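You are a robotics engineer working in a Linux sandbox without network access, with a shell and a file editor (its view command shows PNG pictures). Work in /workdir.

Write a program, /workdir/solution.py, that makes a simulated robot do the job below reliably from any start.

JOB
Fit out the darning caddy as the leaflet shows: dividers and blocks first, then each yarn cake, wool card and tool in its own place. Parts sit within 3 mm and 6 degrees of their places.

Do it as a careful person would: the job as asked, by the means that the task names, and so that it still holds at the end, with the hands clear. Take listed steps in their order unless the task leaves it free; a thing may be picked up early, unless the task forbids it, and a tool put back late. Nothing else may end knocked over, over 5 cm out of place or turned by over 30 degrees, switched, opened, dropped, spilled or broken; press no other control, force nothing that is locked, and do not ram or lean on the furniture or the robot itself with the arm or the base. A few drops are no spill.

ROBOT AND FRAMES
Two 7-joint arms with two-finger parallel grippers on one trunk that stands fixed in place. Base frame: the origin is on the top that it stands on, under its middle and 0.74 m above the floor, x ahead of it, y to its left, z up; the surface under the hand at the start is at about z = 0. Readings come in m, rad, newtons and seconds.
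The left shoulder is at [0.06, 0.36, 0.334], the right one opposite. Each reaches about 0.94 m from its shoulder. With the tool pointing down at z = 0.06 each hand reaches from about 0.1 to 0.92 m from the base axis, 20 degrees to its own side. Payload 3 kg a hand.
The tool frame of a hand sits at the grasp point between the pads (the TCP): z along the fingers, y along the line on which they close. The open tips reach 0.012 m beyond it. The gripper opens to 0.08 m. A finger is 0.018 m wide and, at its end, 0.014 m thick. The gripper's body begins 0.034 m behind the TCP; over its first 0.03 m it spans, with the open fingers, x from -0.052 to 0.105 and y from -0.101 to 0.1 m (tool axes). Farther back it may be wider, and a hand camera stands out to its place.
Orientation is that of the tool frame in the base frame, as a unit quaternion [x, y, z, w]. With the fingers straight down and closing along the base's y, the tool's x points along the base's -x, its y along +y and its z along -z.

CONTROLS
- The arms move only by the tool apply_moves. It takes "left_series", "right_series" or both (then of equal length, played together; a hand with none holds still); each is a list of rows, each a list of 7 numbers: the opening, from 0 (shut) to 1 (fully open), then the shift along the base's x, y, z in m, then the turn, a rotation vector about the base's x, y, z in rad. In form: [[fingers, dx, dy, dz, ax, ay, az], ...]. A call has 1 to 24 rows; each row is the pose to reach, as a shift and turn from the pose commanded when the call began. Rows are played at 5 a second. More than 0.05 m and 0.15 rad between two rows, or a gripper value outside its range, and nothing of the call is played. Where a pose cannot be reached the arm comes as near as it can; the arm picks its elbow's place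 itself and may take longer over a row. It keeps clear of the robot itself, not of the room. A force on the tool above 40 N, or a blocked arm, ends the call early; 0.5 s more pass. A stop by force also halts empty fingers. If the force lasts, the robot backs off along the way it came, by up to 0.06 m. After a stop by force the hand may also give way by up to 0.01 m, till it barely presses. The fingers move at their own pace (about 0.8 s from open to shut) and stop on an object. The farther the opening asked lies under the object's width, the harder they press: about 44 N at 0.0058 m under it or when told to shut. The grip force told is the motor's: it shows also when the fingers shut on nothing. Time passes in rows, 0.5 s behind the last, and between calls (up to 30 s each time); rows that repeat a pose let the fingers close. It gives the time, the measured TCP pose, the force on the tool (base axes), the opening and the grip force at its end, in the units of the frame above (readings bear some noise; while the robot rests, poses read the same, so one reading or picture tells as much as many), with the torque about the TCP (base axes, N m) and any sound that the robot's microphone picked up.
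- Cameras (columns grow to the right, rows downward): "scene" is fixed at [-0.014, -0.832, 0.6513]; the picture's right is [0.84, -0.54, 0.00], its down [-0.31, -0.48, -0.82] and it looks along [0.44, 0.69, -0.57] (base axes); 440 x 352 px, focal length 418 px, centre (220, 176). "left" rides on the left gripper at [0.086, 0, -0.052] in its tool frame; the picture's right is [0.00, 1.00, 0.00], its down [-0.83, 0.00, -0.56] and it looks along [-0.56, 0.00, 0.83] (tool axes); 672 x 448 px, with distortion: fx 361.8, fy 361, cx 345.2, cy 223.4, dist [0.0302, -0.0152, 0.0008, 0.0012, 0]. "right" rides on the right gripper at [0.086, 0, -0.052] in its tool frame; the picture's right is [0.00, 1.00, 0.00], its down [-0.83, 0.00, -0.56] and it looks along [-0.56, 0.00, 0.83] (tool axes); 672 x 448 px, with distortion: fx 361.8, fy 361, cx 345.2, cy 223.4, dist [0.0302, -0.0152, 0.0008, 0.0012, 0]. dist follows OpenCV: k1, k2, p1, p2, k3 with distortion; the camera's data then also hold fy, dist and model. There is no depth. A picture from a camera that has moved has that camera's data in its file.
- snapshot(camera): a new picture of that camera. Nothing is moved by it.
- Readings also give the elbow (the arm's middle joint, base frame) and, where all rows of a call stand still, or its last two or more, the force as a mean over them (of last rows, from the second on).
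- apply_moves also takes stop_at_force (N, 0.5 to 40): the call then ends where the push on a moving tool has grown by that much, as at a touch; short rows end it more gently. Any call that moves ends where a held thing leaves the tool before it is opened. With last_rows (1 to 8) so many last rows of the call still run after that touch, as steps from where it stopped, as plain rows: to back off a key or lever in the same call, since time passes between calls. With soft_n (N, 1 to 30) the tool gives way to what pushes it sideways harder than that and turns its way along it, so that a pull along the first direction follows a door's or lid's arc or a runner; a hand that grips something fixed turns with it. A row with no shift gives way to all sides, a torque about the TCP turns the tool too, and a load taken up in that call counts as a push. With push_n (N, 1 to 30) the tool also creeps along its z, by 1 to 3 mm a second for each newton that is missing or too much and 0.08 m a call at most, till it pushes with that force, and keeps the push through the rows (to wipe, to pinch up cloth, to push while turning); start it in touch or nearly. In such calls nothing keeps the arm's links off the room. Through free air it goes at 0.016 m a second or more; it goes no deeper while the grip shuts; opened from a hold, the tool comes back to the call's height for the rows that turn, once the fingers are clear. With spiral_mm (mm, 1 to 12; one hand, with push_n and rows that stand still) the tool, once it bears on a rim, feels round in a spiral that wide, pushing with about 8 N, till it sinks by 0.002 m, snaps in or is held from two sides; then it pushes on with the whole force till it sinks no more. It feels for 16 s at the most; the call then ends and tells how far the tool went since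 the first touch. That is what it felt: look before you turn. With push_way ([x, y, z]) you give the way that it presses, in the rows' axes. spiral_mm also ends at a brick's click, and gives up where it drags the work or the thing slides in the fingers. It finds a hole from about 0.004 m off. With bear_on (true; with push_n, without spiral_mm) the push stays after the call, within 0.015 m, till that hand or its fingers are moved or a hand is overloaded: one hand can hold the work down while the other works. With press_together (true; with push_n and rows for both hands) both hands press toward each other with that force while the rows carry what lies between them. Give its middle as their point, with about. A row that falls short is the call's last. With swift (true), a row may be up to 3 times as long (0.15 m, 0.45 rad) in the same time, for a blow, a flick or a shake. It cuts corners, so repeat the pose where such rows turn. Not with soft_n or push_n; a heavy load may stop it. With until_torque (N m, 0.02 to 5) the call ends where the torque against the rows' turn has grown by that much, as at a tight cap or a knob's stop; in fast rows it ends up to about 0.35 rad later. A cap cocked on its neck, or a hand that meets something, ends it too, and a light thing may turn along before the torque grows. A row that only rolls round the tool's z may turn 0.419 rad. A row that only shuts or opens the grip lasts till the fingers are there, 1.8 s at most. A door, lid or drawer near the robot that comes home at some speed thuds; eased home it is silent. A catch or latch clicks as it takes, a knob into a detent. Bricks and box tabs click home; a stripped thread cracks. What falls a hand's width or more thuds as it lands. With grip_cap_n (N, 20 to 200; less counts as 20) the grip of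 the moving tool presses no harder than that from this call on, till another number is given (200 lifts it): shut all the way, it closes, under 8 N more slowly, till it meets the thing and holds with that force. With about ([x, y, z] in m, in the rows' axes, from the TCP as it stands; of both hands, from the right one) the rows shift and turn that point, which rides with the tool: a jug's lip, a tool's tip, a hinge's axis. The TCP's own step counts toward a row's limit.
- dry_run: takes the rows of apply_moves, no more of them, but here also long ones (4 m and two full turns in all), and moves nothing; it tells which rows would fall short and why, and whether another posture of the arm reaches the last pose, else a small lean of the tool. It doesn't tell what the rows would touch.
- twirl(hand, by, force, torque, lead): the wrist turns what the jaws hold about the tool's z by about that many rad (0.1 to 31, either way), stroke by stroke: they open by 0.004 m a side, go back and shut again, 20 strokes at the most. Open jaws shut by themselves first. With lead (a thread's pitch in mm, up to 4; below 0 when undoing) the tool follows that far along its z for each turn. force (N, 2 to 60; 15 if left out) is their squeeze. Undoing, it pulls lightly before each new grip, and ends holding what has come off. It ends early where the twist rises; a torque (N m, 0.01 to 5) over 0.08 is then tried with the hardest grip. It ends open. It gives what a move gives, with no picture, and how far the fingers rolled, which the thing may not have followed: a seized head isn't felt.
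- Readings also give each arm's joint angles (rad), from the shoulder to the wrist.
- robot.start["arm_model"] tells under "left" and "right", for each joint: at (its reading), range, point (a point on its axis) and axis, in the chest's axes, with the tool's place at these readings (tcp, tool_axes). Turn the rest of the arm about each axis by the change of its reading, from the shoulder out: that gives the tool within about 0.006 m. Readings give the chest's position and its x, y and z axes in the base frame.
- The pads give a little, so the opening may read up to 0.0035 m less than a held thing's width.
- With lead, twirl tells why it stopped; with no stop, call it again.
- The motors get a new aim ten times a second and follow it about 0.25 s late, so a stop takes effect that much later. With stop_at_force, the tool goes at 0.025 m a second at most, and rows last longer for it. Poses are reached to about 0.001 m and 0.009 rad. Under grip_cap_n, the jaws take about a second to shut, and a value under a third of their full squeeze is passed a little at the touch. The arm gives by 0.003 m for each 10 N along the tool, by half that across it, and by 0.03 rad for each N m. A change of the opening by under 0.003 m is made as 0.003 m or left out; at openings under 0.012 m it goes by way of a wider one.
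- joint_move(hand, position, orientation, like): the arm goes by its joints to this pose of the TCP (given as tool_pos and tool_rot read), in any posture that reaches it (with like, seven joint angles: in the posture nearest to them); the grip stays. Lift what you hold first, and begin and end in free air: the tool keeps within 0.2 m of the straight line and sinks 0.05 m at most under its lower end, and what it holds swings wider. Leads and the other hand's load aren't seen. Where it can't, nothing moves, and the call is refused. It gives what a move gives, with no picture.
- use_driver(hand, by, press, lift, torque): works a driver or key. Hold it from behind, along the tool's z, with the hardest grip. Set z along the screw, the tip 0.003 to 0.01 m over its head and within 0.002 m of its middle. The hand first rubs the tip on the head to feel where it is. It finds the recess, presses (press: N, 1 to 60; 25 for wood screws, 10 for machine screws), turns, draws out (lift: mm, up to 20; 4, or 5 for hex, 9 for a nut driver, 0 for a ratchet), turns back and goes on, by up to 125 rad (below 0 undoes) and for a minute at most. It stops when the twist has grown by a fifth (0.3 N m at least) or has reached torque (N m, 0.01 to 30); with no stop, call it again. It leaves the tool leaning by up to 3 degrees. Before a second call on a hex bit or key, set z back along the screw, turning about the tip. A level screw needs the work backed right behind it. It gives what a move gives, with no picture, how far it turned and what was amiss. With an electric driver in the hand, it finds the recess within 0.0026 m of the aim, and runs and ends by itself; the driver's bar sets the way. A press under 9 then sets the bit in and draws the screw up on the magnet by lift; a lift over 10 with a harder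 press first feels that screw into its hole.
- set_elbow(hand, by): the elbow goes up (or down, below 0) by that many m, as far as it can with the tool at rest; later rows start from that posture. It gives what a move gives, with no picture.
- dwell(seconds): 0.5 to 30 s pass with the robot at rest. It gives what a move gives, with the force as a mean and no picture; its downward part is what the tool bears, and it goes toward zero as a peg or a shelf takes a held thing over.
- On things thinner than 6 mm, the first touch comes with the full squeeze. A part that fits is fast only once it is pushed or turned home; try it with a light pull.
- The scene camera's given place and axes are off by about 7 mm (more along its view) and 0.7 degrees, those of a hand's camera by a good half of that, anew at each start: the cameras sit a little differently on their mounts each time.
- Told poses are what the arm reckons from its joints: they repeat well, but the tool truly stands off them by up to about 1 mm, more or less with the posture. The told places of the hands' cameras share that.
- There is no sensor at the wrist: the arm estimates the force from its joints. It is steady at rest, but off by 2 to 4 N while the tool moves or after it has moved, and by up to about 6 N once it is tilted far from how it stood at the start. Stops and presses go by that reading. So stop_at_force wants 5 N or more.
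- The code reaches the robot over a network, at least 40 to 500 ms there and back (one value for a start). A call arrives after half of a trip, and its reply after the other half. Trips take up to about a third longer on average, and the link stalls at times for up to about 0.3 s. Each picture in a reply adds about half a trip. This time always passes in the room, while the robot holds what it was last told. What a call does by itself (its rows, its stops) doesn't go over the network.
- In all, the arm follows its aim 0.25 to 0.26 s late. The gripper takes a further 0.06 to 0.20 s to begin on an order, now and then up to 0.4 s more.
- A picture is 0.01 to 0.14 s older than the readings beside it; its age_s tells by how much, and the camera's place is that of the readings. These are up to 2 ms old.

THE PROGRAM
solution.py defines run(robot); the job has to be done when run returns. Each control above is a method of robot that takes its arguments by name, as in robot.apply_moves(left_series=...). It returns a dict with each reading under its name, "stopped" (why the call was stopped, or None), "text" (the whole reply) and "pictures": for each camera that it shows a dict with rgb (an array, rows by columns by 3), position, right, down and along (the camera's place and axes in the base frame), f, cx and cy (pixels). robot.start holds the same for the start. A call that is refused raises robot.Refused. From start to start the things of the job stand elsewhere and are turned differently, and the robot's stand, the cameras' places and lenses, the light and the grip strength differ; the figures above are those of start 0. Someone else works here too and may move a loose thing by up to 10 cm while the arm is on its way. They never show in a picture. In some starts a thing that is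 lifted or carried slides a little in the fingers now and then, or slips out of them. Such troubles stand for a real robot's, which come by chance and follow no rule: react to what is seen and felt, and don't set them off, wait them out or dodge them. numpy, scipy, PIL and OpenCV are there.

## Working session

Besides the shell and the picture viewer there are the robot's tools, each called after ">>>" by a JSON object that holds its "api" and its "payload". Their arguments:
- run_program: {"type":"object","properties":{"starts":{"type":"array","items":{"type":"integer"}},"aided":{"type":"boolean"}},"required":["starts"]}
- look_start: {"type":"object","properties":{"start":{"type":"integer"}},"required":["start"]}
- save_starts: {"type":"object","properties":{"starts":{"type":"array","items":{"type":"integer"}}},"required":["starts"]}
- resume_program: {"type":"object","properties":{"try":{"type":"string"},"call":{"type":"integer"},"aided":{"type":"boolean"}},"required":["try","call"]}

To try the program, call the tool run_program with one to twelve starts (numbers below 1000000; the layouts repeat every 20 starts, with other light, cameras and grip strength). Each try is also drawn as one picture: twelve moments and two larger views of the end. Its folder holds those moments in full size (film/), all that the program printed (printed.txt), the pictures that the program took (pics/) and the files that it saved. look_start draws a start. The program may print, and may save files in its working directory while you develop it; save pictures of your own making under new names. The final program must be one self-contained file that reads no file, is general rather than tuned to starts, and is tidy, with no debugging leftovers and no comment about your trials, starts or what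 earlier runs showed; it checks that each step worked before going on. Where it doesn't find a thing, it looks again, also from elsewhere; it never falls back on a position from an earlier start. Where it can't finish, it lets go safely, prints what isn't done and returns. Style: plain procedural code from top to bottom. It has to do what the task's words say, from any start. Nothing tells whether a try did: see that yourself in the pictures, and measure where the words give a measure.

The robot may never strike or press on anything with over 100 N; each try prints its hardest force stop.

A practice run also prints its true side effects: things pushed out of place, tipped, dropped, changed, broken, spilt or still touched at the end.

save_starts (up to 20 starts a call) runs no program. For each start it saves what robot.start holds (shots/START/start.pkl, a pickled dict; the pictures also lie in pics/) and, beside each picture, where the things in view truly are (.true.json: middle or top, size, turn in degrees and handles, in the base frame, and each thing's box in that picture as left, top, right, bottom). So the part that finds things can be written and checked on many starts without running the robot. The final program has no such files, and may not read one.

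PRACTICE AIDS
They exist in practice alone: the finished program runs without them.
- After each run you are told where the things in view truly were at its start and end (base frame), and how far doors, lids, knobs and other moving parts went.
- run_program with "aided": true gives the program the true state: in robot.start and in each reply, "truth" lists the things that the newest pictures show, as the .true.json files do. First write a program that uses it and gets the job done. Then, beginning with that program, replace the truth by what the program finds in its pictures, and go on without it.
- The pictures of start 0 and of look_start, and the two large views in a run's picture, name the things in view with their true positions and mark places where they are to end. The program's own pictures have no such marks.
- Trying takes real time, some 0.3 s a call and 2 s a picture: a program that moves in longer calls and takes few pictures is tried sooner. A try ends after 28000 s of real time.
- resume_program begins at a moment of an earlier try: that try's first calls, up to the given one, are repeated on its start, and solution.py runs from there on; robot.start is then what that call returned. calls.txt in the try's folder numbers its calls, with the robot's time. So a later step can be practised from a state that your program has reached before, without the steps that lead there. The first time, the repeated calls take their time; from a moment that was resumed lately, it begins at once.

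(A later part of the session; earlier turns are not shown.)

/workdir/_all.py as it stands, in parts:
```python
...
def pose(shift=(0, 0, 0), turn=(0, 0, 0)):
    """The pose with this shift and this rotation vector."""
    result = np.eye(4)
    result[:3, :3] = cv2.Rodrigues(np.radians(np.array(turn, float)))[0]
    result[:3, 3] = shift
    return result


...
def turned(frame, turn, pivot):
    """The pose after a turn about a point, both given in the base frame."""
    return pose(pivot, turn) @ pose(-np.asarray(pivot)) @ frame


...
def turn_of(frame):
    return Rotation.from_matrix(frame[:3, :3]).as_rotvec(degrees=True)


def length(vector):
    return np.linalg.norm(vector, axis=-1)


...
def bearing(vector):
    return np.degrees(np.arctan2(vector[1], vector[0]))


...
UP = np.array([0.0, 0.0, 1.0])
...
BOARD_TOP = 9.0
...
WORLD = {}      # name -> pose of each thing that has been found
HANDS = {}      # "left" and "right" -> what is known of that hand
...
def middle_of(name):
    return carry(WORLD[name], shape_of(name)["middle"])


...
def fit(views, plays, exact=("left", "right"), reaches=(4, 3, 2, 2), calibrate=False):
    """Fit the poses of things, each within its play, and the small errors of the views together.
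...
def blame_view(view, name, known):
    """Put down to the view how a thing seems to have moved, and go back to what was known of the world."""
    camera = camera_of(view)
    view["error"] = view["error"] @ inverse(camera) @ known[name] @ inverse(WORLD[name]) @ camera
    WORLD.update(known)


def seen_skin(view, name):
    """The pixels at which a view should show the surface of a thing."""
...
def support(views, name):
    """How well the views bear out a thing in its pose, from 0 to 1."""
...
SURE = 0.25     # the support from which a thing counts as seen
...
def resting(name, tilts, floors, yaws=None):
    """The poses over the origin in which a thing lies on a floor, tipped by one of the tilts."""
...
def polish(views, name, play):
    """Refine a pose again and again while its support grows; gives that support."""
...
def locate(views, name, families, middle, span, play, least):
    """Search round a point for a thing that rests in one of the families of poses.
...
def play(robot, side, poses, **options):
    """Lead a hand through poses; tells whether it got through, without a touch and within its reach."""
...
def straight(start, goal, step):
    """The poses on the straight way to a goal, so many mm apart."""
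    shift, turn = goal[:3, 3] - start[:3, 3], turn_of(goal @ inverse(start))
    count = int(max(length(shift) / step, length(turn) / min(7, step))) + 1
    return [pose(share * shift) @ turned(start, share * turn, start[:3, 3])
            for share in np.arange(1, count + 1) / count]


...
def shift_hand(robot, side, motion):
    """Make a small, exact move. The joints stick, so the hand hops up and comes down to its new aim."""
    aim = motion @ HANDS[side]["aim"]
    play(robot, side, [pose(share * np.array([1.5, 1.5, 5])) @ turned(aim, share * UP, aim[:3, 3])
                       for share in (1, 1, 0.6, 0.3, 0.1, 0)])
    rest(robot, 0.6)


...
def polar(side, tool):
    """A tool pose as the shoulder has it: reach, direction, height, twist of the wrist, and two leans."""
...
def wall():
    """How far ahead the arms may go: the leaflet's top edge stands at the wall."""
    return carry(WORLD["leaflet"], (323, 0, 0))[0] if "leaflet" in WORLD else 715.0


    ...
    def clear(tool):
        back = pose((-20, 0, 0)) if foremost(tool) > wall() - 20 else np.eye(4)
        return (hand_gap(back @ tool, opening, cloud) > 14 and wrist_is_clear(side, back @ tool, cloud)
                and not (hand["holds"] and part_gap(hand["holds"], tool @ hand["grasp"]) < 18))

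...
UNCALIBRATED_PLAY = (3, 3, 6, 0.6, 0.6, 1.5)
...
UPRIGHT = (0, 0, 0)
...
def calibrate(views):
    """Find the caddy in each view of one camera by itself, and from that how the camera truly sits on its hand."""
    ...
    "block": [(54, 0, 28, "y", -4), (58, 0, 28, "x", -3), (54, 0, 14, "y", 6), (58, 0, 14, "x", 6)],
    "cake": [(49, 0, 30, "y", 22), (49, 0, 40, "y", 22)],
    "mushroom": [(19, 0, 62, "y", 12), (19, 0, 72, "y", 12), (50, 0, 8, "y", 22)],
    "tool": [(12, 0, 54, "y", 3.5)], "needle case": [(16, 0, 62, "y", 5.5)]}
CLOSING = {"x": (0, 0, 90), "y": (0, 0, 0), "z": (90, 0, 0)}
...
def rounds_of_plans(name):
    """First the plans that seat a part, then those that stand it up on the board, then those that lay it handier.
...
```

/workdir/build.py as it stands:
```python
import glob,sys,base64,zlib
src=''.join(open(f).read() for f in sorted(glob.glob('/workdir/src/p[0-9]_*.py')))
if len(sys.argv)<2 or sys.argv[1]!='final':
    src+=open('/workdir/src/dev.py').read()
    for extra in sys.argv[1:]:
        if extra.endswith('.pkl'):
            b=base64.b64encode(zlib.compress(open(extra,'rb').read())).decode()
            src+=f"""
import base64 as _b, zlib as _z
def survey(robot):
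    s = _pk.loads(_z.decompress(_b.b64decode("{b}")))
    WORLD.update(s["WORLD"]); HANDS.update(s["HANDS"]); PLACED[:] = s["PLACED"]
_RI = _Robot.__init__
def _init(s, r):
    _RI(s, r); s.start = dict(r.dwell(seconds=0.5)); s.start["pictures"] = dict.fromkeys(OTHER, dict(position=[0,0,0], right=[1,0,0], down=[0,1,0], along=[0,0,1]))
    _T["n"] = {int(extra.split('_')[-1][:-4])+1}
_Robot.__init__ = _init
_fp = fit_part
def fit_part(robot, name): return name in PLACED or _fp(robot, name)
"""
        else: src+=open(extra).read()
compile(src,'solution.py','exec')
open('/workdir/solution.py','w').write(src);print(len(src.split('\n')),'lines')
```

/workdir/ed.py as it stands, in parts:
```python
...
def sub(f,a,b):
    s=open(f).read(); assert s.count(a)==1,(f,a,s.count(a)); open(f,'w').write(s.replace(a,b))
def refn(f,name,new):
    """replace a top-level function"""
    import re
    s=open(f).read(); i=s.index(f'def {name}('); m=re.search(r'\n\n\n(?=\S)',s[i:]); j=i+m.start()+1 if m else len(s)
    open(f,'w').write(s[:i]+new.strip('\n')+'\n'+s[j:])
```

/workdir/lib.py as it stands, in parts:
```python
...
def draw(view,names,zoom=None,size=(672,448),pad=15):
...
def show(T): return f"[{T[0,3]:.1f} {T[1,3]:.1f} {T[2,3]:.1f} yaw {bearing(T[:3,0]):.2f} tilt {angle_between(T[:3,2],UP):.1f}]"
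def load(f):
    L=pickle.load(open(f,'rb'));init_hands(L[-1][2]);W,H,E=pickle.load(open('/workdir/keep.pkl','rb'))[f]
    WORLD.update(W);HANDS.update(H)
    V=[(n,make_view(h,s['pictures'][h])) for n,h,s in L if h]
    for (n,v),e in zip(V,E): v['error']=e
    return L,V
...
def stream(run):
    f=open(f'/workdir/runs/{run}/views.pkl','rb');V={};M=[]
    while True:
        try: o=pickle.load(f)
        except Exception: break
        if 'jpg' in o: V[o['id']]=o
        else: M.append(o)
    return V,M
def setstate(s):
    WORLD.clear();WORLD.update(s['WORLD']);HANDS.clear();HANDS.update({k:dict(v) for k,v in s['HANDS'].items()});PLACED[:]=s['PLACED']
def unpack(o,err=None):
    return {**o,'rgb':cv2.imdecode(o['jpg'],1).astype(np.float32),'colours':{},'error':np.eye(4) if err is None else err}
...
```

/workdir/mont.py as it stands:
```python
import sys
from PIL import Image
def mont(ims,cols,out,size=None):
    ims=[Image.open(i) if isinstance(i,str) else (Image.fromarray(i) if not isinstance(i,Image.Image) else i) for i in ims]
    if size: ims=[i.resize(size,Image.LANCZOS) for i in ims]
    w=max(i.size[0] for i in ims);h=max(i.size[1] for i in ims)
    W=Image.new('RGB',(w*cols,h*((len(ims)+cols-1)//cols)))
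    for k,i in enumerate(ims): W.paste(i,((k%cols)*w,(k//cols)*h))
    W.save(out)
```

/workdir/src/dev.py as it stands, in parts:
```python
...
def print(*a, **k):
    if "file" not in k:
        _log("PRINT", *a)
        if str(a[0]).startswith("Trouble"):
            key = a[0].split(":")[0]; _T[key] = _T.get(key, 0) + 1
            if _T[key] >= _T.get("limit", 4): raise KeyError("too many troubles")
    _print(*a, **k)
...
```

View /workdir/v/a.png

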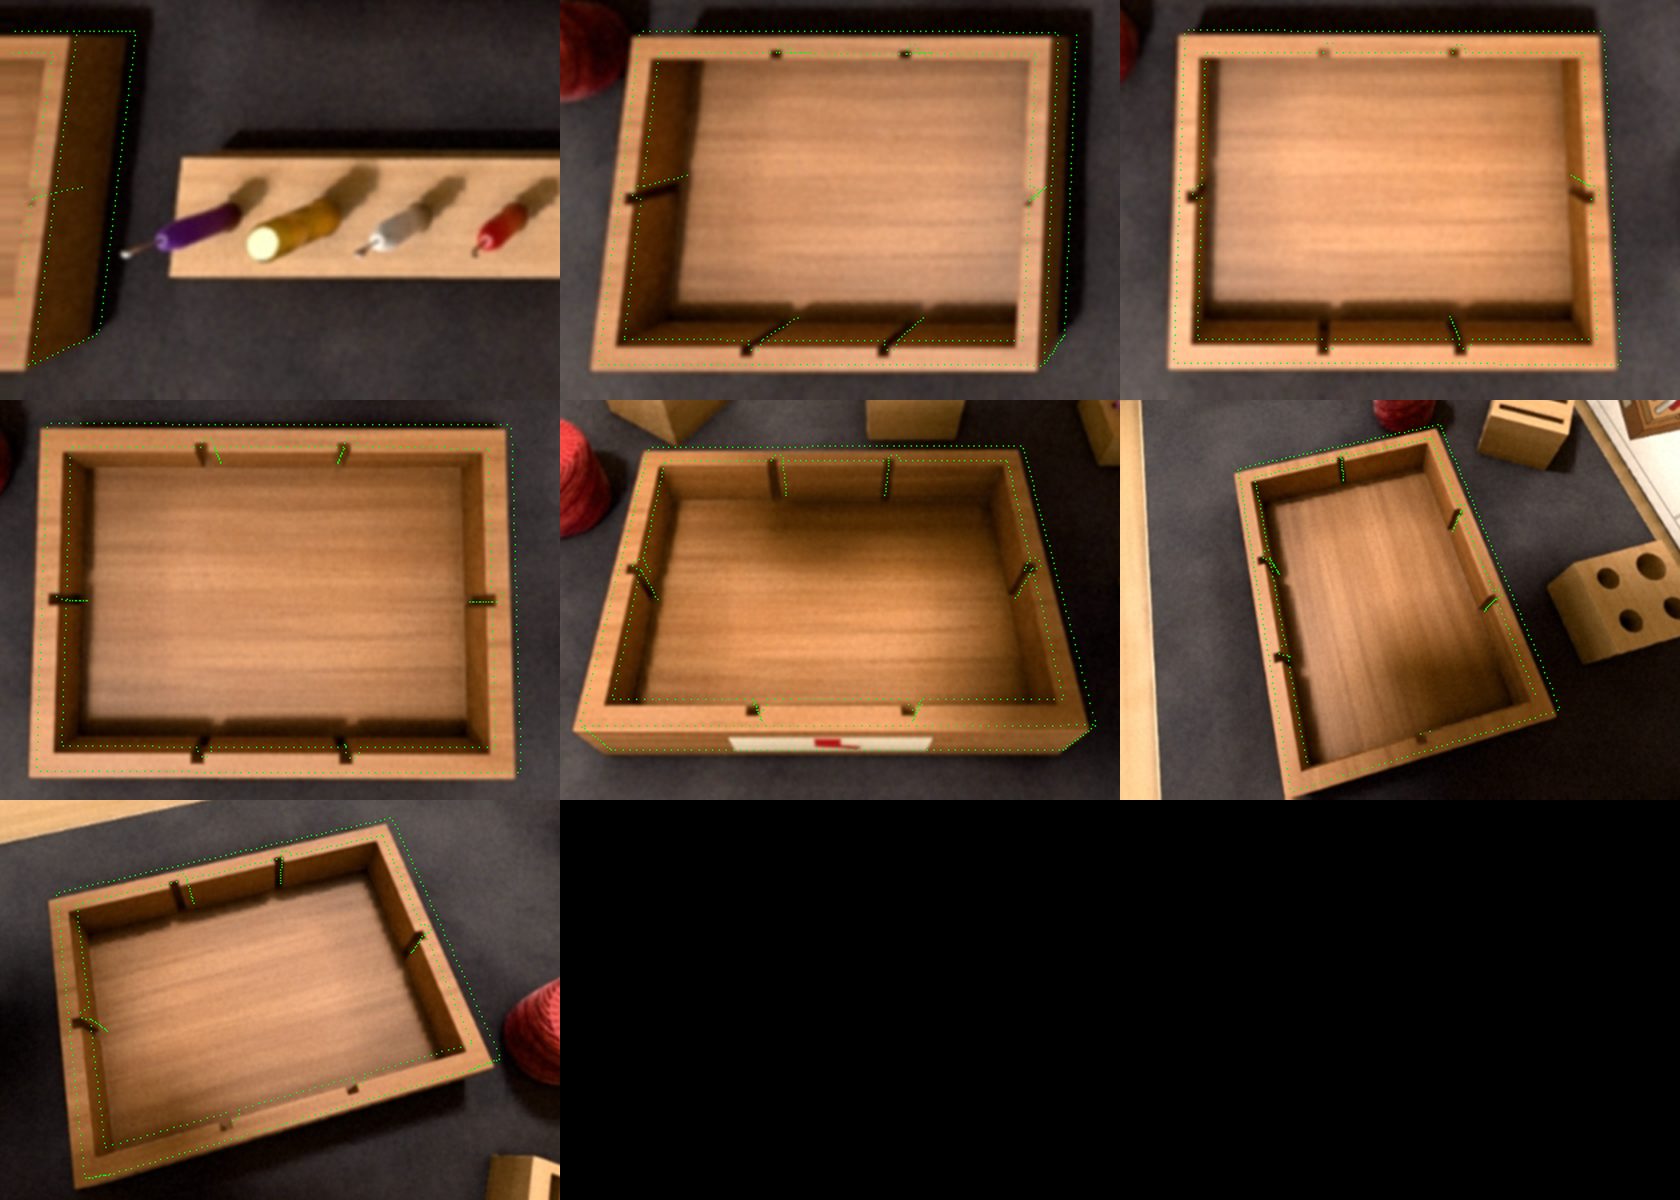

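```bash
cd /workdir && cat > t10.py <<'E'
from lib import *
def cal(run):
    V,M=stream(run)
    m=next(m for m in M if m['tag']=='survey');setstate(m)
    WORLD.clear()
    for h in HANDS.values(): h.update(fix=np.eye(4),gains=np.ones(3))
    ids=[i for i in V if V[i]['before']['WORLD'].keys()<={'caddy','leaflet'}]
    vs=[unpack(V[i]) for i in ids]
    wide=[v for v in vs if not v['before']['WORLD']];near=[v for v in vs if v['before']['WORLD']]
    WORLD.update(near[0]['before']['WORLD'])
    for side in HANDS:
        calibrate([v for v in vs if v['side']==side])
        print(side,show(WORLD['caddy']),np.round([*HANDS[side]['fix'][:3,3],*turn_of(HANDS[side]['fix'])],2))
        for v in vs:
            if v['side']==side: print('  ',v['id'],np.round([*v['error'][:3,3],*turn_of(v['error'])],2),round(support([v],'caddy'),2),len(seen_skin(v,'caddy')))
for r in sys.argv[1:]: cal(r)
E
python3 t10.py 036_start166 036_start165
```

```text
left [305.3 -30.3 9.0 yaw -0.01 tilt 0.1] [ 0.4   2.88 -2.62  0.03 -0.07  0.17]
   0 [-0.02 -0.02 -0.02  0.01 -0.01  0.  ] 0.62 23
   1 [-0.01 -0.01 -0.01  0.   -0.   -0.  ] 0.93 169
   2 [ 0.    0.08  0.01 -0.02 -0.    0.  ] 0.95 155
   10 [-0.02  0.06  0.03 -0.01 -0.    0.01] 0.96 151
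   11 [ 0.04 -0.   -0.13  0.01  0.01  0.  ] 0.85 165
   12 [-0.03 -0.08  0.05  0.01 -0.01 -0.01] 0.9 166
   13 [ 0.04 -0.01  0.04  0.    0.01 -0.  ] 0.93 175
right [303.9 -28.5 9.1 yaw -0.02 tilt 0.1] [-3.67  0.66 11.39 -0.2   0.12  0.11]
   3 [-0.02 -0.03 -0.01  0.01 -0.   -0.01] 0.79 39
   4 [-0.09  0.06  0.03 -0.01 -0.02  0.  ] 0.94 151
   5 [ 0.05 -0.01  0.09 -0.    0.01  0.01] 0.96 158
   6 [ 0.01  0.01  0.04 -0.    0.    0.  ] 0.95 167
   7 [ 0.04 -0.06 -0.06  0.01  0.01 -0.01] 0.89 175
   8 [-0.04  0.02  0.01 -0.    0.   -0.01] 0.95 168
   9 [ 0.01  0.01  0.02 -0.    0.    0.  ] 0.95 176
left [306.0 -30.5 9.0 yaw -0.01 tilt 0.1] [-0.3   1.53 -2.64 -0.09 -0.34 -0.04]
   0 [-0.02 -0.   -0.01  0.   -0.01 -0.  ] 0.69 26
   1 [-0.05 -0.04  0.04  0.    0.    0.  ] 0.93 169
   2 [-0.06 -0.08  0.02  0.01 -0.01 -0.  ] 0.94 152
   10 [ 0.03  0.13 -0.14 -0.02  0.    0.01] 0.94 164
   11 [ 0.03 -0.07  0.06  0.02  0.01  0.01] 0.86 172
   12 [ 0.1  -0.05  0.13  0.01  0.01 -0.01] 0.91 169
   13 [-0.05  0.13 -0.12 -0.03 -0.01 -0.01] 0.92 175
right [303.3 -31.1 9.2 yaw 0.02 tilt 0.1] [ 0.27  2.14  8.56 -0.31  0.42  0.05]
   3 [ 0.   -0.03 -0.03  0.01  0.   -0.01] 0.76 50
   4 [-0.    0.04 -0.03 -0.01  0.    0.01] 0.91 154
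   5 [ 0.05  0.02  0.01 -0.    0.01  0.01] 0.94 158
   6 [-0.14  0.18  0.08 -0.02 -0.02 -0.01] 0.94 170
   7 [ 0.03 -0.29  0.12  0.04  0.01  0.01] 0.87 181
   8 [ 0.04  0.08  0.01 -0.02  0.01 -0.  ] 0.93 173
   9 [ 0.03  0.03 -0.07 -0.01  0.   -0.01] 0.86 176
```

```bash
cd /workdir && cat > t10.py <<'E'
from lib import *
import __main__, lib
def cal(run,seed,passes=2):
    V,M=stream(run)
    m=next(m for m in M if m['tag']=='survey');setstate(m)
    WORLD.clear();lib.RANDOM=np.random.default_rng(seed)
    for h in HANDS.values(): h.update(fix=np.eye(4),gains=np.ones(3))
    ids=[i for i in V if V[i]['before']['WORLD'].keys()<={'caddy','leaflet'}]
    vs=[unpack(V[i]) for i in ids]
    wide=[v for v in vs if not v['before']['WORLD']];near=[v for v in vs if v['before']['WORLD']]
    WORLD.update(near[0]['before']['WORLD'])
    for side in HANDS:
      for k in range(passes if side=='right' else 1):
        mine=[v for v in vs if v['side']==side]
        calibrate(mine)
        if side=='right': print(side,show(WORLD['caddy']),np.round([*HANDS[side]['fix'][:3,3],*turn_of(HANDS[side]['fix'])],2),np.round([support([v],'caddy') for v in mine],2),np.round([length(v['error'][:3,3]) for v in mine],2))
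for s in range(8): cal(sys.argv[1],s)
E
time python3 t10.py 036_start166
```

```text
right [303.9 -28.5 9.1 yaw -0.02 tilt 0.1] [-3.67  0.66 11.39 -0.2   0.12  0.11] [0.79 0.94 0.96 0.95 0.89 0.95 0.95] [0.04 0.11 0.11 0.05 0.09 0.04 0.02]
right [303.9 -28.5 9.2 yaw -0.01 tilt 0.0] [-3.69  0.55 11.35 -0.23  0.12  0.1 ] [0.79 0.94 0.96 0.95 0.89 0.95 0.94] [0.03 0.1  0.1  0.05 0.09 0.06 0.05]
right [303.9 -28.5 9.1 yaw -0.01 tilt 0.0] [-3.69  0.54 11.37 -0.23  0.12  0.1 ] [0.79 0.94 0.96 0.95 0.89 0.95 0.94] [0.03 0.1  0.1  0.05 0.1  0.06 0.05]
right [303.9 -28.5 9.2 yaw -0.01 tilt 0.0] [-3.69  0.55 11.35 -0.23  0.12  0.1 ] [0.79 0.94 0.96 0.95 0.89 0.95 0.94] [0.03 0.1  0.1  0.05 0.09 0.06 0.05]
right [303.9 -28.5 9.1 yaw -0.01 tilt 0.0] [-3.68  0.55 11.37 -0.23  0.12  0.1 ] [0.79 0.94 0.96 0.95 0.89 0.95 0.94] [0.03 0.1  0.1  0.05 0.1  0.06 0.04]
right [303.9 -28.5 9.2 yaw -0.01 tilt 0.0] [-3.69  0.55 11.35 -0.23  0.12  0.1 ] [0.79 0.94 0.96 0.95 0.89 0.95 0.94] [0.03 0.1  0.1  0.05 0.09 0.06 0.05]
right [303.9 -28.5 9.1 yaw -0.01 tilt 0.0] [-3.69  0.54 11.37 -0.23  0.12  0.1 ] [0.79 0.94 0.96 0.95 0.89 0.95 0.94] [0.03 0.1  0.1  0.05 0.1  0.06 0.05]
right [303.9 -28.5 9.2 yaw -0.01 tilt 0.0] [-3.69  0.55 11.35 -0.23  0.12  0.1 ] [0.79 0.94 0.96 0.95 0.89 0.95 0.94] [0.03 0.1  0.1  0.05 0.09 0.06 0.05]
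right [303.9 -28.5 9.1 yaw -0.01 tilt 0.0] [-3.68  0.55 11.37 -0.23  0.12  0.1 ] [0.79 0.94 0.96 0.95 0.89 0.95 0.94] [0.03 0.1  0.1  0.05 0.1  0.06 0.04]
right [303.9 -28.5 9.2 yaw -0.01 tilt 0.0] [-3.69  0.55 11.35 -0.23  0.12  0.1 ] [0.79 0.94 0.96 0.95 0.89 0.95 0.94] [0.03 0.1  0.1  0.05 0.09 0.06 0.05]
right [303.9 -28.5 9.1 yaw -0.01 tilt 0.0] [-3.69  0.54 11.37 -0.23  0.12  0.1 ] [0.79 0.94 0.96 0.95 0.89 0.95 0.94] [0.03 0.1  0.1  0.05 0.1  0.06 0.05]
right [303.9 -28.5 9.2 yaw -0.01 tilt 0.0] [-3.69  0.55 11.35 -0.23  0.12  0.1 ] [0.79 0.94 0.96 0.95 0.89 0.95 0.94] [0.03 0.1  0.1  0.05 0.09 0.06 0.05]
right [298.5 -24.0 9.2 yaw -0.02 tilt 0.0] [ 0.92 -4.99  9.55 -0.29  0.07  0.09] [0.8  0.94 0.96 0.95 0.88 0.67 0.42] [0.05 0.13 0.33 0.86 0.81 0.48 0.19]
right [303.9 -28.5 9.2 yaw -0.01 tilt 0.0] [-3.69  0.55 11.35 -0.23  0.12  0.1 ] [0.79 0.94 0.96 0.95 0.89 0.95 0.94] [0.03 0.1  0.1  0.05 0.09 0.06 0.05]
right [303.9 -28.5 9.1 yaw -0.01 tilt 0.0] [-3.7   0.53 11.37 -0.23  0.13  0.09] [0.79 0.94 0.96 0.95 0.89 0.95 0.94] [0.03 0.1  0.1  0.05 0.1  0.06 0.05]
right [303.9 -28.5 9.2 yaw -0.01 tilt 0.0] [-3.69  0.55 11.35 -0.23  0.12  0.1 ] [0.79 0.94 0.96 0.95 0.89 0.95 0.94] [0.03 0.1  0.1  0.05 0.09 0.06 0.05]
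real	0m36.366s
user	0m42.125s
sys	0m0.694s
```

```bash
cd /workdir && cat ed.py; ls runs/*/views.pkl | wc -l; du -sh runs; df -h . | tail -1
python3 - <<'E'
from ed import *
refn(p4,'calibrate','''def calibrate(views):
    """Find the caddy in each view of one camera by itself, and from that how the camera truly sits on its hand.

    This is done over till it changes nothing more and all views agree with it.
    """
    for _ in range(5):
        yaw, scores = bearing(WORLD["caddy"][:3, 0]), []
        WORLD["caddy"] = pose((*WORLD["caddy"][:2, 3], BOARD_TOP), yaw * UP)
        known, rests = dict(WORLD), resting("caddy", [UPRIGHT], [BOARD_TOP], yaw + np.arange(-2, 3))
        views = [view for view in views if len(seen_skin(view, "caddy")) > 60]
        for view in views:
            locate([view], "caddy", [rests], middle_of("caddy"), (30, 30), UNCALIBRATED_PLAY, SURE)
            scores.append(polish([view], "caddy", (3, 3, 4, 0.5, 0.5, 1)))
            blame_view(view, "caddy", known)
        trusted = [view for view, score in zip(views, scores) if score > 0.8 * max(scores)]
        fit(trusted, {"caddy": (20, 20, 0.3, 0.1, 0.1, 5)}, exact=(), calibrate=True)
        for view in views:
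            view["error"] = np.eye(4)
            view.pop("field", None)
        fit(views, {"caddy": (5, 5, 0.3, 0.1, 0.1, 2)}, exact=(), calibrate=True)
        scores = [support([view], "caddy") for view in views]
        if length((WORLD["caddy"] - known["caddy"])[:3, 3]) < 0.5 and min(scores) > 0.75 * max(scores):
            return
''')
E
cat > t10.py <<'E'
from lib import *
import lib
cnt=[0]
_bv=lib.blame_view
def bv(*a): cnt[0]+=1; return _bv(*a)
lib.blame_view=bv
def cal(run,seeds):
    V,M=stream(run)
    m=next((m for m in M if m['tag']=='survey'),None)
    if not m or 0 not in V: return
    ids=[i for i in V if V[i]['before']['WORLD'].keys()<={'caddy','leaflet'}]
    if len(ids)<8: return
    res=[]
    for seed in seeds:
        setstate(m);old={s:np.array([*h['fix'][:3,3],*turn_of(h['fix'])]) for s,h in HANDS.items()}
        WORLD.clear();lib.RANDOM=np.random.default_rng(seed)
        for h in HANDS.values(): h.update(fix=np.eye(4),gains=np.ones(3))
        vs=[unpack(V[i]) for i in ids]
        near=[v for v in vs if v['before']['WORLD']]
        WORLD.update(near[0]['before']['WORLD']);row=[]
        for side in HANDS:
            mine=[v for v in vs if v['side']==side];cnt[0]=0
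            calibrate(mine)
            sc=[support([v],'caddy') for v in mine if len(seen_skin(v,'caddy'))>60]
            row+=[np.abs(HANDS[side]['fix'][:3,3]-old[side][:3]).max(),min(sc)/max(sc),cnt[0]/len(sc)]
        res.append(row)
    print(run,*[np.round(r,2) for r in res],flush=True)
for r in sys.argv[2:]: cal(r.split('/')[-1],range(*eval(sys.argv[1])))
E
(python3 t10.py 4,8 036_start166 > o1.txt; OMP_NUM_THREADS=1 python3 t10.py 0,1 runs/036* runs/035* >> o1.txt) & OMP_NUM_THREADS=1 python3 t10.py 0,1 runs/030* runs/029* runs/031* runs/028* runs/027* > o2.txt; wait; cat o1.txt o2.txt
```

```text
p1,p2,p3,p4,p5=['/workdir/src/'+n for n in('p1_shapes.py','p2_vision.py','p3_motion.py','p4_survey.py','p5_job.py')]
dev='/workdir/src/dev.py'
def sub(f,a,b):
    s=open(f).read(); assert s.count(a)==1,(f,a,s.count(a)); open(f,'w').write(s.replace(a,b))
def refn(f,name,new):
    """replace a top-level function"""
    import re
    s=open(f).read(); i=s.index(f'def {name}('); m=re.search(r'\n\n\n(?=\S)',s[i:]); j=i+m.start()+1 if m else len(s)
    open(f,'w').write(s[:i]+new.strip('\n')+'\n'+s[j:])
119
13G	runs
/dev/vda        252G   14G   68G  17% /
036_start166 [0.09 0.88 2.   3.52 0.92 4.  ] [0.09 0.88 2.   3.52 0.92 2.  ] [0.09 0.88 2.   3.52 0.92 3.  ] [0.09 0.88 2.   3.52 0.92 2.  ]
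036_start160 [0.31 0.93 2.   0.02 0.9  2.  ]
036_start161 [0.24 0.88 2.   0.24 0.91 2.  ]
036_start162 [0.17 0.87 2.   0.07 0.88 2.  ]
036_start163 [0.02 0.88 2.   0.   0.92 2.  ]
036_start164 [0.01 0.81 2.   0.48 0.91 3.  ]
036_start165 [0.04 0.91 2.   0.08 0.92 2.  ]
036_start166 [0.09 0.88 2.   3.52 0.92 2.  ]
036_start167 [0.07 0.91 2.   0.03 0.89 2.  ]
035_start140 [0.01 0.91 2.   0.01 0.89 2.  ]
035_start141 [0.45 0.88 2.   0.06 0.9  2.  ]
035_start142 [0.51 0.92 2.   0.17 0.9  2.  ]
035_start147 [0.32 0.86 2.   0.2  0.9  2.  ]
035_start149 [0.02 0.86 2.   0.33 0.85 2.  ]
035_start155 [0.16 0.86 2.   0.02 0.91 2.  ]
035_start157 [0.02 0.93 2.   0.   0.9  2.  ]
035_start158 [0.01 0.93 2.   0.01 0.9  2.  ]
030_start104 [0.05 0.9  2.   0.3  0.9  2.  ]
030_start110 [0.02 0.91 2.   0.01 0.94 2.  ]
030_start113 [0.01 0.88 2.   0.3  0.9  2.  ]
030_start115 [0.02 0.91 2.   0.08 0.91 2.  ]
030_start117 [0.01 0.93 2.   0.01 0.9  2.  ]
030_start119 [0.04 0.89 2.   0.11 0.88 2.  ]
029_start104 [0.15 0.91 2.   0.25 0.91 2.  ]
029_start109 [0.15 0.82 2.   0.45 0.94 2.  ]
029_start110 [0.04 0.91 2.   0.01 0.93 2.  ]
029_start113 [0.   0.88 2.   0.39 0.9  2.  ]
029_start115 [0.1  0.91 2.   0.09 0.91 2.  ]
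029_start117 [0.01 0.93 2.   0.01 0.9  2.  ]
029_start119 [0.04 0.88 2.   0.09 0.88 2.  ]
029_start128 [0.02 0.88 2.   0.01 0.92 2.  ]
031_start131 [0.01 0.89 2.   0.01 0.92 2.  ]
031_start132 [0.02 0.89 2.   0.37 0.87 2.  ]
031_start133 [0.07 0.9  2.17 0.29 0.88 2.  ]
031_start136 [0.01 0.81 2.   0.18 0.88 2.  ]
031_start137 [0.02 0.93 2.   0.03 0.93 2.  ]
031_start139 [0.03 0.9  2.   0.11 0.94 2.  ]
028_start101 [0.16 0.87 2.   0.05 0.89 2.  ]
028_start102 [0.06 0.92 2.   0.05 0.9  2.  ]Traceback (most recent call last):
  File "/workdir/t10.py", line 28, in <module>
    for r in sys.argv[2:]: cal(r.split('/')[-1],range(*eval(sys.argv[1])))
                           ~~~^^^^^^^^^^^^^^^^^^^^^^^^^^^^^^^^^^^^^^^^^^^^
  File "/workdir/t10.py", line 23, in cal
    calibrate(mine)
    ~~~~~~~~~^^^^^^
  File "/workdir/_all.py", line 1297, in calibrate
    if length((WORLD["caddy"] - known["caddy"])[:3, 3]) < 0.5 and min(scores) > 0.75 * max(scores):
                                                                  ~~~^^^^^^^^
ValueError: min() iterable argument is empty
```

```bash
cd /workdir && ls -d runs/028* && python3 - <<'E'
from ed import *
refn(p4,'calibrate','''def calibrate(all_views):
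    """Find the caddy in each view of one camera by itself, and from that how the camera truly sits on its hand.

    This is done over till it changes nothing more and all views agree with it.
    """
    for _ in range(5):
        yaw, scores = bearing(WORLD["caddy"][:3, 0]), []
        WORLD["caddy"] = pose((*WORLD["caddy"][:2, 3], BOARD_TOP), yaw * UP)
        known, rests = dict(WORLD), resting("caddy", [UPRIGHT], [BOARD_TOP], yaw + np.arange(-2, 3))
        views = [view for view in all_views if len(seen_skin(view, "caddy")) > 60]
        if not views:
            raise RuntimeError("one of the cameras does not get to see the caddy")
        for view in views:
            locate([view], "caddy", [rests], middle_of("caddy"), (30, 30), UNCALIBRATED_PLAY, SURE)
            scores.append(polish([view], "caddy", (3, 3, 4, 0.5, 0.5, 1)))
            blame_view(view, "caddy", known)
        trusted = [view for view, score in zip(views, scores) if score >= 0.8 * max(scores)]
        fit(trusted, {"caddy": (20, 20, 0.3, 0.1, 0.1, 5)}, exact=(), calibrate=True)
        for view in all_views:
            view["error"] = np.eye(4)
            view.pop("field", None)
        fit(views, {"caddy": (5, 5, 0.3, 0.1, 0.1, 2)}, exact=(), calibrate=True)
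        scores = [support([view], "caddy") for view in views]
        if length((WORLD["caddy"] - known["caddy"])[:3, 3]) < 0.5 and min(scores) > 0.75 * max(scores):
            return
''')
E
grep -m3 caddy runs/028_start103/trace.txt runs/028_start104/trace.txt | cut -c1-200
(OMP_NUM_THREADS=1 python3 t10.py 0,1 runs/027* runs/026* > o1.txt 2>&1) & OMP_NUM_THREADS=1 python3 t10.py 0,1 $(ls -d runs/028* | tail -n +4) runs/025* > o2.txt 2>&1; wait; cat o1.txt o2.txt
```

```text
runs/028_start101
runs/028_start102
runs/028_start104
runs/028_start106
runs/028_start107
runs/028_start114
runs/028_start123
runs/028_start128
runs/028_start104/trace.txt:[22 45s]   find caddy True [415.3 572.5 8.8 yaw -90.1 tilt 0.0] 0.55 v 0 6
027_start100 [1.82 0.92 2.   1.28 0.92 2.  ]
027_start103 [0.24 0.88 2.   0.13 0.92 2.  ]
027_start105 [0.87 0.85 2.   0.52 0.9  2.  ]
027_start106 [2.65 0.89 2.   1.63 0.92 2.  ]
027_start108 [0.19 0.89 2.   0.4  0.9  2.  ]
027_start111 [0.83 0.89 2.   0.25 0.93 2.  ]
027_start112 [0.61 0.87 2.   0.46 0.91 2.  ]
027_start118 [0.75 0.92 2.   0.56 0.91 2.  ]
028_start106 [0.2  0.89 2.   0.09 0.9  2.  ]
028_start107 [0.1  0.91 2.   0.08 0.87 2.  ]
028_start114 [0.05 0.9  2.   0.27 0.88 2.  ]
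028_start123 [0.01 0.89 2.   0.03 0.89 2.  ]
028_start128 [0.01 0.88 2.   0.02 0.91 2.  ]
025_start0 [0.46 0.91 2.   0.53 0.92 2.  ]
025_start1 [2.12 0.91 2.   1.81 0.89 3.  ]
025_start10 [0.13 0.87 2.   0.09 0.9  2.  ]
025_start11 [0.06 0.89 2.   0.23 0.93 2.  ]
025_start13 [1.24 0.93 2.   1.13 0.9  2.  ]
025_start2 [2.24 0.9  2.   1.18 0.92 2.  ]
025_start4 [0.54 0.84 2.   0.33 0.92 2.  ]
025_start9 [0.9  0.89 1.86 0.61 0.9  2.  ]grep: runs/028_start103/trace.txt: No such file or directory
```

```bash
cd /workdir && python3 - <<'E'
from ed import *
sub(p3,'''    play(robot, side, [pose(share * np.array([1.5, 1.5, 5])) @ turned(aim, share * UP, aim[:3, 3])
                       for share in (1, 1, 0.6, 0.3, 0.1, 0)])
''','''    hop = [pose(share * np.array([1.5, 1.5, 5])) @ turned(aim, share * UP, aim[:3, 3]) for share in (1, 0.6, 0.3, 0.1, 0)]
    play(robot, side, straight(HANDS[side]["aim"], hop[0], 20) + hop)
''')
E
cat > t11.py <<'E'
from lib import *
V,M=stream('036_start163')
m=M[-1];setstate(m)
print({k:show(v) for k,v in WORLD.items() if k in('leaflet','board','mushroom','card stand')},wall())
ids=[112,113,max(V)-2,max(V)-1,max(V)]
mont([draw(unpack(V[i]),['mushroom'],None) for i in [113,118,max(V)-2,max(V)-1,max(V)]],3,'v/a.png',(560,380))
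E
python3 t11.py; ls runs/036_start163
```

```text
{'leaflet': '[580.4 71.6 1.8 yaw -0.02 tilt 55.0]', 'board': '[385.6 69.3 -2.0 yaw -0.07 tilt 0.1]', 'card stand': '[475.0 -184.9 8.5 yaw -0.04 tilt 0.1]', 'mushroom': '[687.3 -256.9 31.3 yaw 108.91 tilt 104.5]'} 765.6807036736375
calls.txt
film
film.png
pics
printed.txt
solution.py
state_105.pkl
state_149.pkl
state_191.pkl
state_232.pkl
state_271.pkl
state_309.pkl
state_346.pkl
state_384.pkl
state_425.pkl
state_457.pkl
state_489.pkl
state_69.pkl
trace.txt
views.pkl
```

View /workdir/v/a.png

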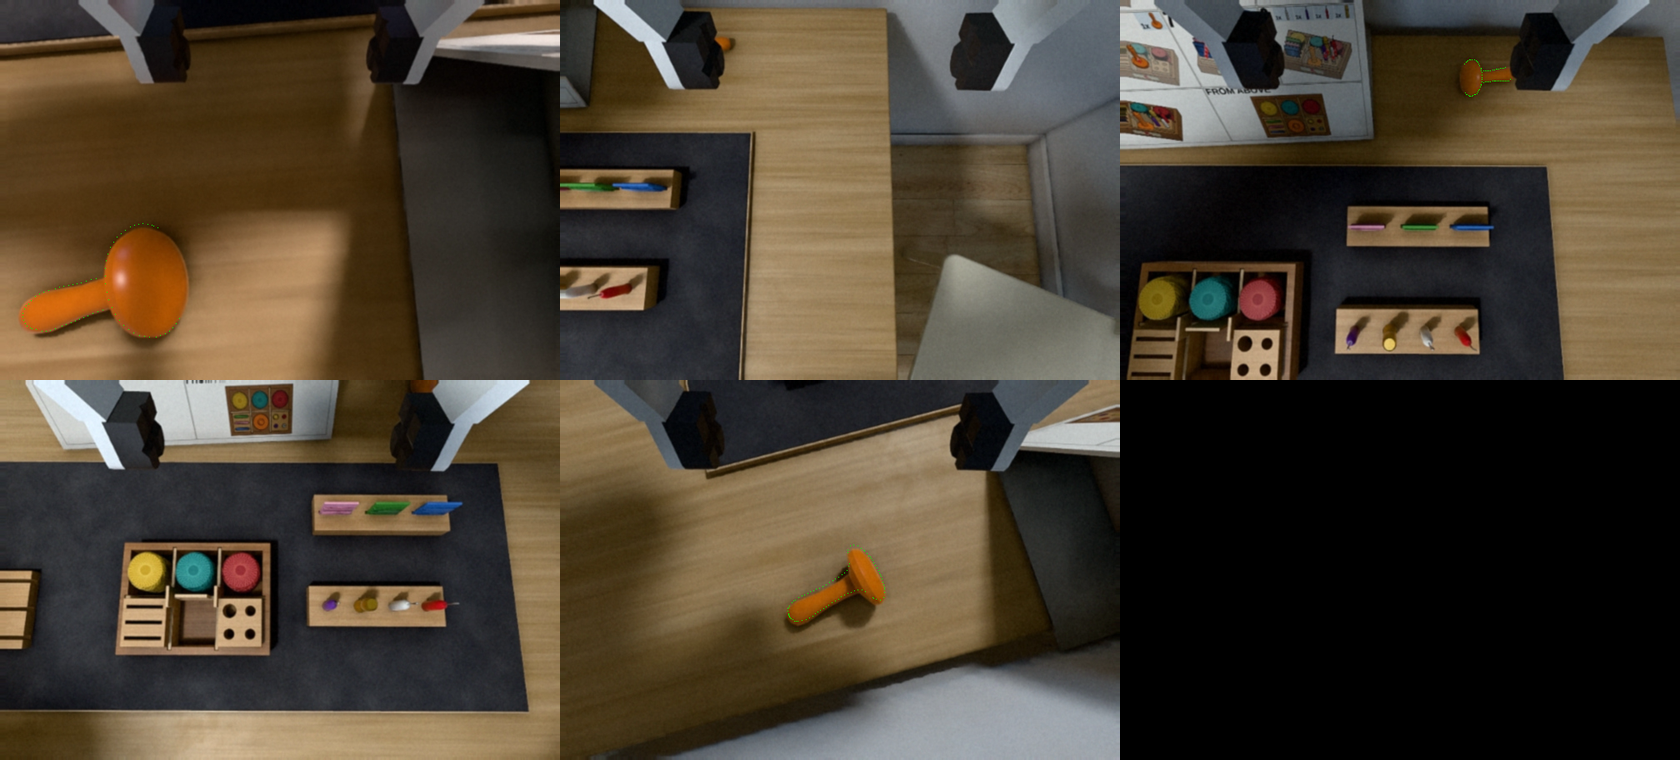

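View /workdir/runs/036_start163/film.png

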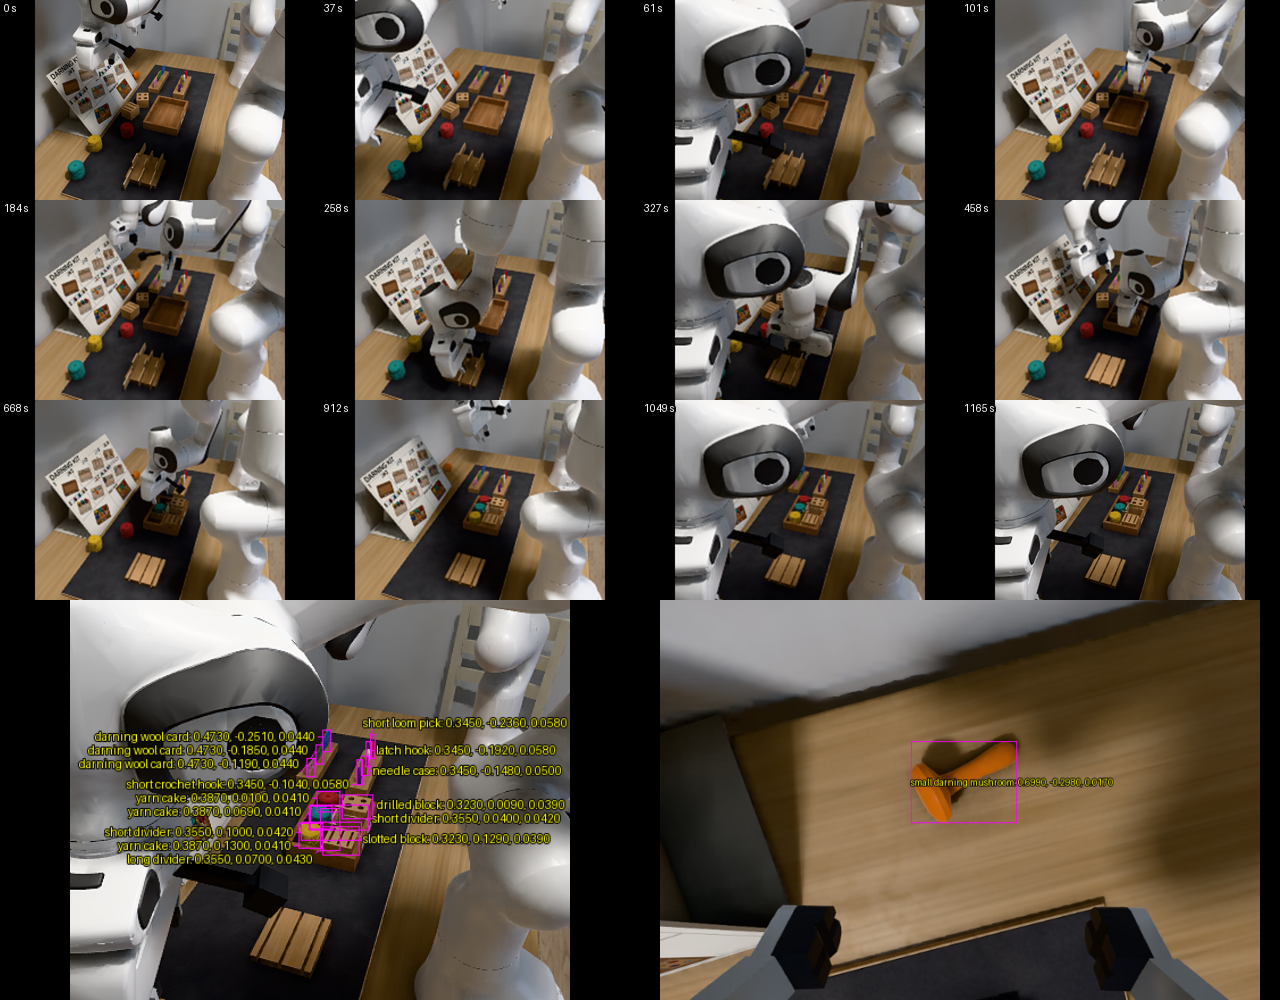

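```bash
cd /workdir && grep -H "not where it was" runs/02[3-9]*/printed.txt runs/03*/printed.txt | cut -c1-150 | uniq | head -40
python3 - <<'E'
from ed import *
sub(p5,'''    "cake": [(49, 0, 30, "y", 22), (49, 0, 40, "y", 22)],
    "mushroom": [(19, 0, 62, "y", 12), (19, 0, 72, "y", 12), (50, 0, 8, "y", 22)],
    "tool": [(12, 0, 54, "y", 3.5)], "needle case": [(16, 0, 62, "y", 5.5)]}''','''    "cake": [(49, 0, 30, "y", 22), (49, 0, 40, "y", 22), (48, 0, 24, "z", 5)],
    "mushroom": [(19, 0, 62, "y", 12), (19, 0, 72, "y", 12), (50, 0, 8, "y", 22), (16, 0, 8.5, "z", -12)],
    "tool": [(12, 0, 54, "y", 3.5)], "needle case": [(16, 0, 62, "y", 5.5), (73, 0, 36.5, "z", 5.5)]}''')
E
cat > t11.py <<'E'
from lib import *
s=pickle.load(open('runs/036_start163/state_425.pkl','rb'));setstate(s)
name='mushroom';print(show(WORLD[name]))
t=time.time()
for r in rounds_of_plans(name):
    print(len(r),round(time.time()-t))
    for p in r[:4]: print('  ',p['side'],round(p['cost'],1),p['width'],p['opening'],polar(p['side'],p['start']@p['grip']),show(p['goal']))
E
python3 t11.py
```

```text
runs/023_start2/printed.txt:Trouble with the left short divider: the left short divider is not where it was.
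runs/023_start40/printed.txt:Trouble with the left short divider: the left short divider is not where it was.
runs/024_start24/printed.txt:Trouble with the left short divider: the left short divider is not where it was.
runs/024_start63/printed.txt:Trouble with the pink card: the pink card is not where it was.
runs/025_start1/printed.txt:Trouble with the left short divider: the left short divider is not where it was.
runs/025_start11/printed.txt:Trouble with the blue card: the blue card is not where it was.
runs/025_start13/printed.txt:Trouble with the left short divider: the left short divider is not where it was.
runs/027_start112/printed.txt:Trouble with the blue card: the blue card is not where it was.
runs/028_start104/printed.txt:Trouble with the long divider: the long divider is not where it was.
runs/029_start104/printed.txt:Trouble with the right short divider: the caddy is not where it was.
runs/029_start109/printed.txt:Trouble with the slotted block: the slotted block is not where it was.
runs/029_start109/printed.txt:Trouble with the drilled block: the drilled block is not where it was.
runs/029_start109/printed.txt:Trouble with the teal cake: the teal cake is not where it was.
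runs/029_start109/printed.txt:Trouble with the mushroom: the mushroom is not where it was.
runs/029_start110/printed.txt:Trouble with the long divider: the long divider is not where it was.
runs/029_start110/printed.txt:Trouble with the right short divider: the right short divider is not where it was.
runs/029_start110/printed.txt:Trouble with the drilled block: the drilled block is not where it was.
runs/029_start110/printed.txt:Trouble with the teal cake: the teal cake is not where it was.
runs/029_start110/printed.txt:Trouble with the yellow cake: the yellow cake is not where it was.
runs/029_start110/printed.txt:Trouble with the yellow cake: the caddy is not where it was.
runs/029_start113/printed.txt:Trouble with the slotted block: the caddy is not where it was.
runs/029_start115/printed.txt:Trouble with the teal cake: the teal cake is not where it was.
runs/029_start115/printed.txt:Trouble with the teal cake: the caddy is not where it was.
runs/029_start115/printed.txt:Trouble with the green card: the green card is not where it was.
runs/029_start115/printed.txt:Trouble with the latch hook: the latch hook is not where it was.
runs/029_start117/printed.txt:Trouble with the left short divider: the left short divider is not where it was.
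runs/029_start119/printed.txt:Trouble with the left short divider: the left short divider is not where it was.
runs/029_start119/printed.txt:Trouble with the slotted block: the slotted block is not where it was.
runs/029_start119/printed.txt:Trouble with the drilled block: the drilled block is not where it was.
runs/029_start119/printed.txt:Trouble with the teal cake: the teal cake is not where it was.
runs/029_start119/printed.txt:Trouble with the red cake: the caddy is not where it was.
runs/029_start128/printed.txt:Trouble with the drilled block: the drilled block is not where it was.
runs/029_start128/printed.txt:Trouble with the teal cake: the teal cake is not where it was.
runs/030_start104/printed.txt:Trouble with the slotted block: the slotted block is not where it was.
runs/030_start104/printed.txt:Trouble with the mushroom: the mushroom is not where it was.
runs/030_start104/printed.txt:Trouble with the crochet hook: the crochet hook is not where it was.
runs/030_start104/printed.txt:Trouble with the needle case: the needle case is not where it was.
runs/030_start110/printed.txt:Trouble with the yellow cake: the yellow cake is not where it was.
runs/030_start113/printed.txt:Trouble with the long divider: the long divider is not where it was.
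runs/030_start113/printed.txt:Trouble with the yellow cake: the yellow cake is not where it was.
[688.3 -258.1 29.2 yaw 103.50 tilt 102.8]
0 3
200 47
   right 2.2 16 40.0 [637.76   7.97  52.02 -40.33  12.89  -9.83] [464.5 69.1 35.1 yaw 0.00 tilt 102.0]
   right 2.2 16 40.0 [637.77   7.96  52.55 -40.89  12.97 -14.75] [464.5 69.1 35.1 yaw 0.00 tilt 102.0]
   right 2.2 16 40.0 [637.74   7.98  51.39 -39.78  12.84  -4.92] [464.5 69.1 35.1 yaw 0.00 tilt 102.0]
   right 2.2 16 40.0 [637.74   7.98  51.39 -39.78  12.84  -4.92] [464.4 -5.9 35.1 yaw 0.00 tilt 102.0]
```

```bash
cd /workdir && cat one.py; python3 build.py runs/036_start163/state_425.pkl one.py; sed -n 420,428p runs/036_start163/calls.txt | cut -c1-150
```

```text
_fp1 = fit_part
def fit_part(robot, name):
    r = _fp1(robot, name)
    if name == "green card": raise KeyError("enough")
    return r
2145 lines
420 934.3 s snapshot
421 943.7 s dry_run
422 949.2 s apply_moves
423 953.2 s apply_moves
424 955.1 s dwell
425 955.5 s snapshot
426 988.8 s apply_moves
427 990.7 s dwell
428 991.1 s snapshot
```

>>> {"api": "resume_program", "payload": {"try": "036_start163", "call": 425}}

```text
start 163: the program ran to its end; ended at 1548 s after 228 calls; force stops 0; side effects: none; picture: runs/037_start163/film.png
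truly, at the start (base frame, m): long divider middle [0.378, 0.36, 0.039], turned -90.0 degrees; short divider middle [0.34, 0.36, 0.038], turned -90.0 degrees; short divider middle [0.302, 0.36, 0.038], turned -90.0 degrees; yarn cake middle [0.555, 0.321, 0.033], turned 91.0 degrees; yarn cake middle [0.551, 0.444, 0.033], turned 167.0 degrees; yarn cake middle [0.473, 0.22, 0.033], turned 91.0 degrees; slotted block middle [0.511, 0.102, 0.031], turned 164.0 degrees; drilled block middle [0.489, 0.012, 0.031], turned 21.0 degrees; small darning mushroom middle [0.642, -0.204, 0.017], turned 68.0 degrees; darning wool card middle [0.473, -0.251, 0.044], turned -90.0 degrees; darning wool card middle [0.473, -0.119, 0.044], turned -90.0 degrees; darning wool card middle [0.473, -0.185, 0.044], turned -90.0 degrees; short loom pick middle [0.345, -0.236, 0.058], turned -90.0 degrees; short crochet hook middle [0.345, -0.104, 0.058], turned -90.0 degrees; latch hook middle [0.345, -0.192, 0.058], turned -90.0 degrees; needle case middle [0.345, -0.148, 0.05], turned -90.0 degrees
truly, at the end (base frame, m): long divider middle [0.355, 0.07, 0.043], turned -90.0 degrees; short divider middle [0.355, 0.1, 0.042], turned -180.0 degrees; short divider middle [0.355, 0.04, 0.042], turned 0.0 degrees; yarn cake middle [0.387, 0.13, 0.041], turned -6.0 degrees; yarn cake middle [0.387, 0.069, 0.041], turned -170.0 degrees; yarn cake middle [0.387, 0.01, 0.041], turned 120.0 degrees; slotted block middle [0.323, 0.129, 0.039], turned -90.0 degrees; drilled block middle [0.323, 0.009, 0.039], turned -90.0 degrees; small darning mushroom middle [0.323, 0.071, 0.059], turned -28.0 degrees; darning wool card middle [0.474, -0.119, 0.044], turned -90.0 degrees; darning wool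 card middle [0.343, 0.129, 0.072], turned -90.0 degrees; short crochet hook middle [0.345, -0.104, 0.058], turned -90.0 degrees; needle case middle [0.345, -0.148, 0.05], turned -90.0 degrees; darning caddy middle [0.355, 0.07, 0.028], turned -90.0 degrees; black project board middle [0.385, 0.07, 0.005], turned -90.0 degrees; caddy leaflet middle [0.691, 0.091, 0.133], turned -87.0 degrees
Trouble with the mushroom: the fingers did not close on the mushroom.
Trouble with the mushroom: the fingers did not close on the mushroom.
t_all(robot)
    ~~~~~~~^^^^^^^
  File "solution.py", line 2017, in fit_all
    fit_part(robot, name)
    ~~~~~~~~^^^^^^^^^^^^^
  File "solution.py", line 2143, in fit_part
    if name == "green card": raise KeyError("enough")
                             ^^^^^^^^^^^^^^^^^^^^^^^^
KeyError: 'enough'
```

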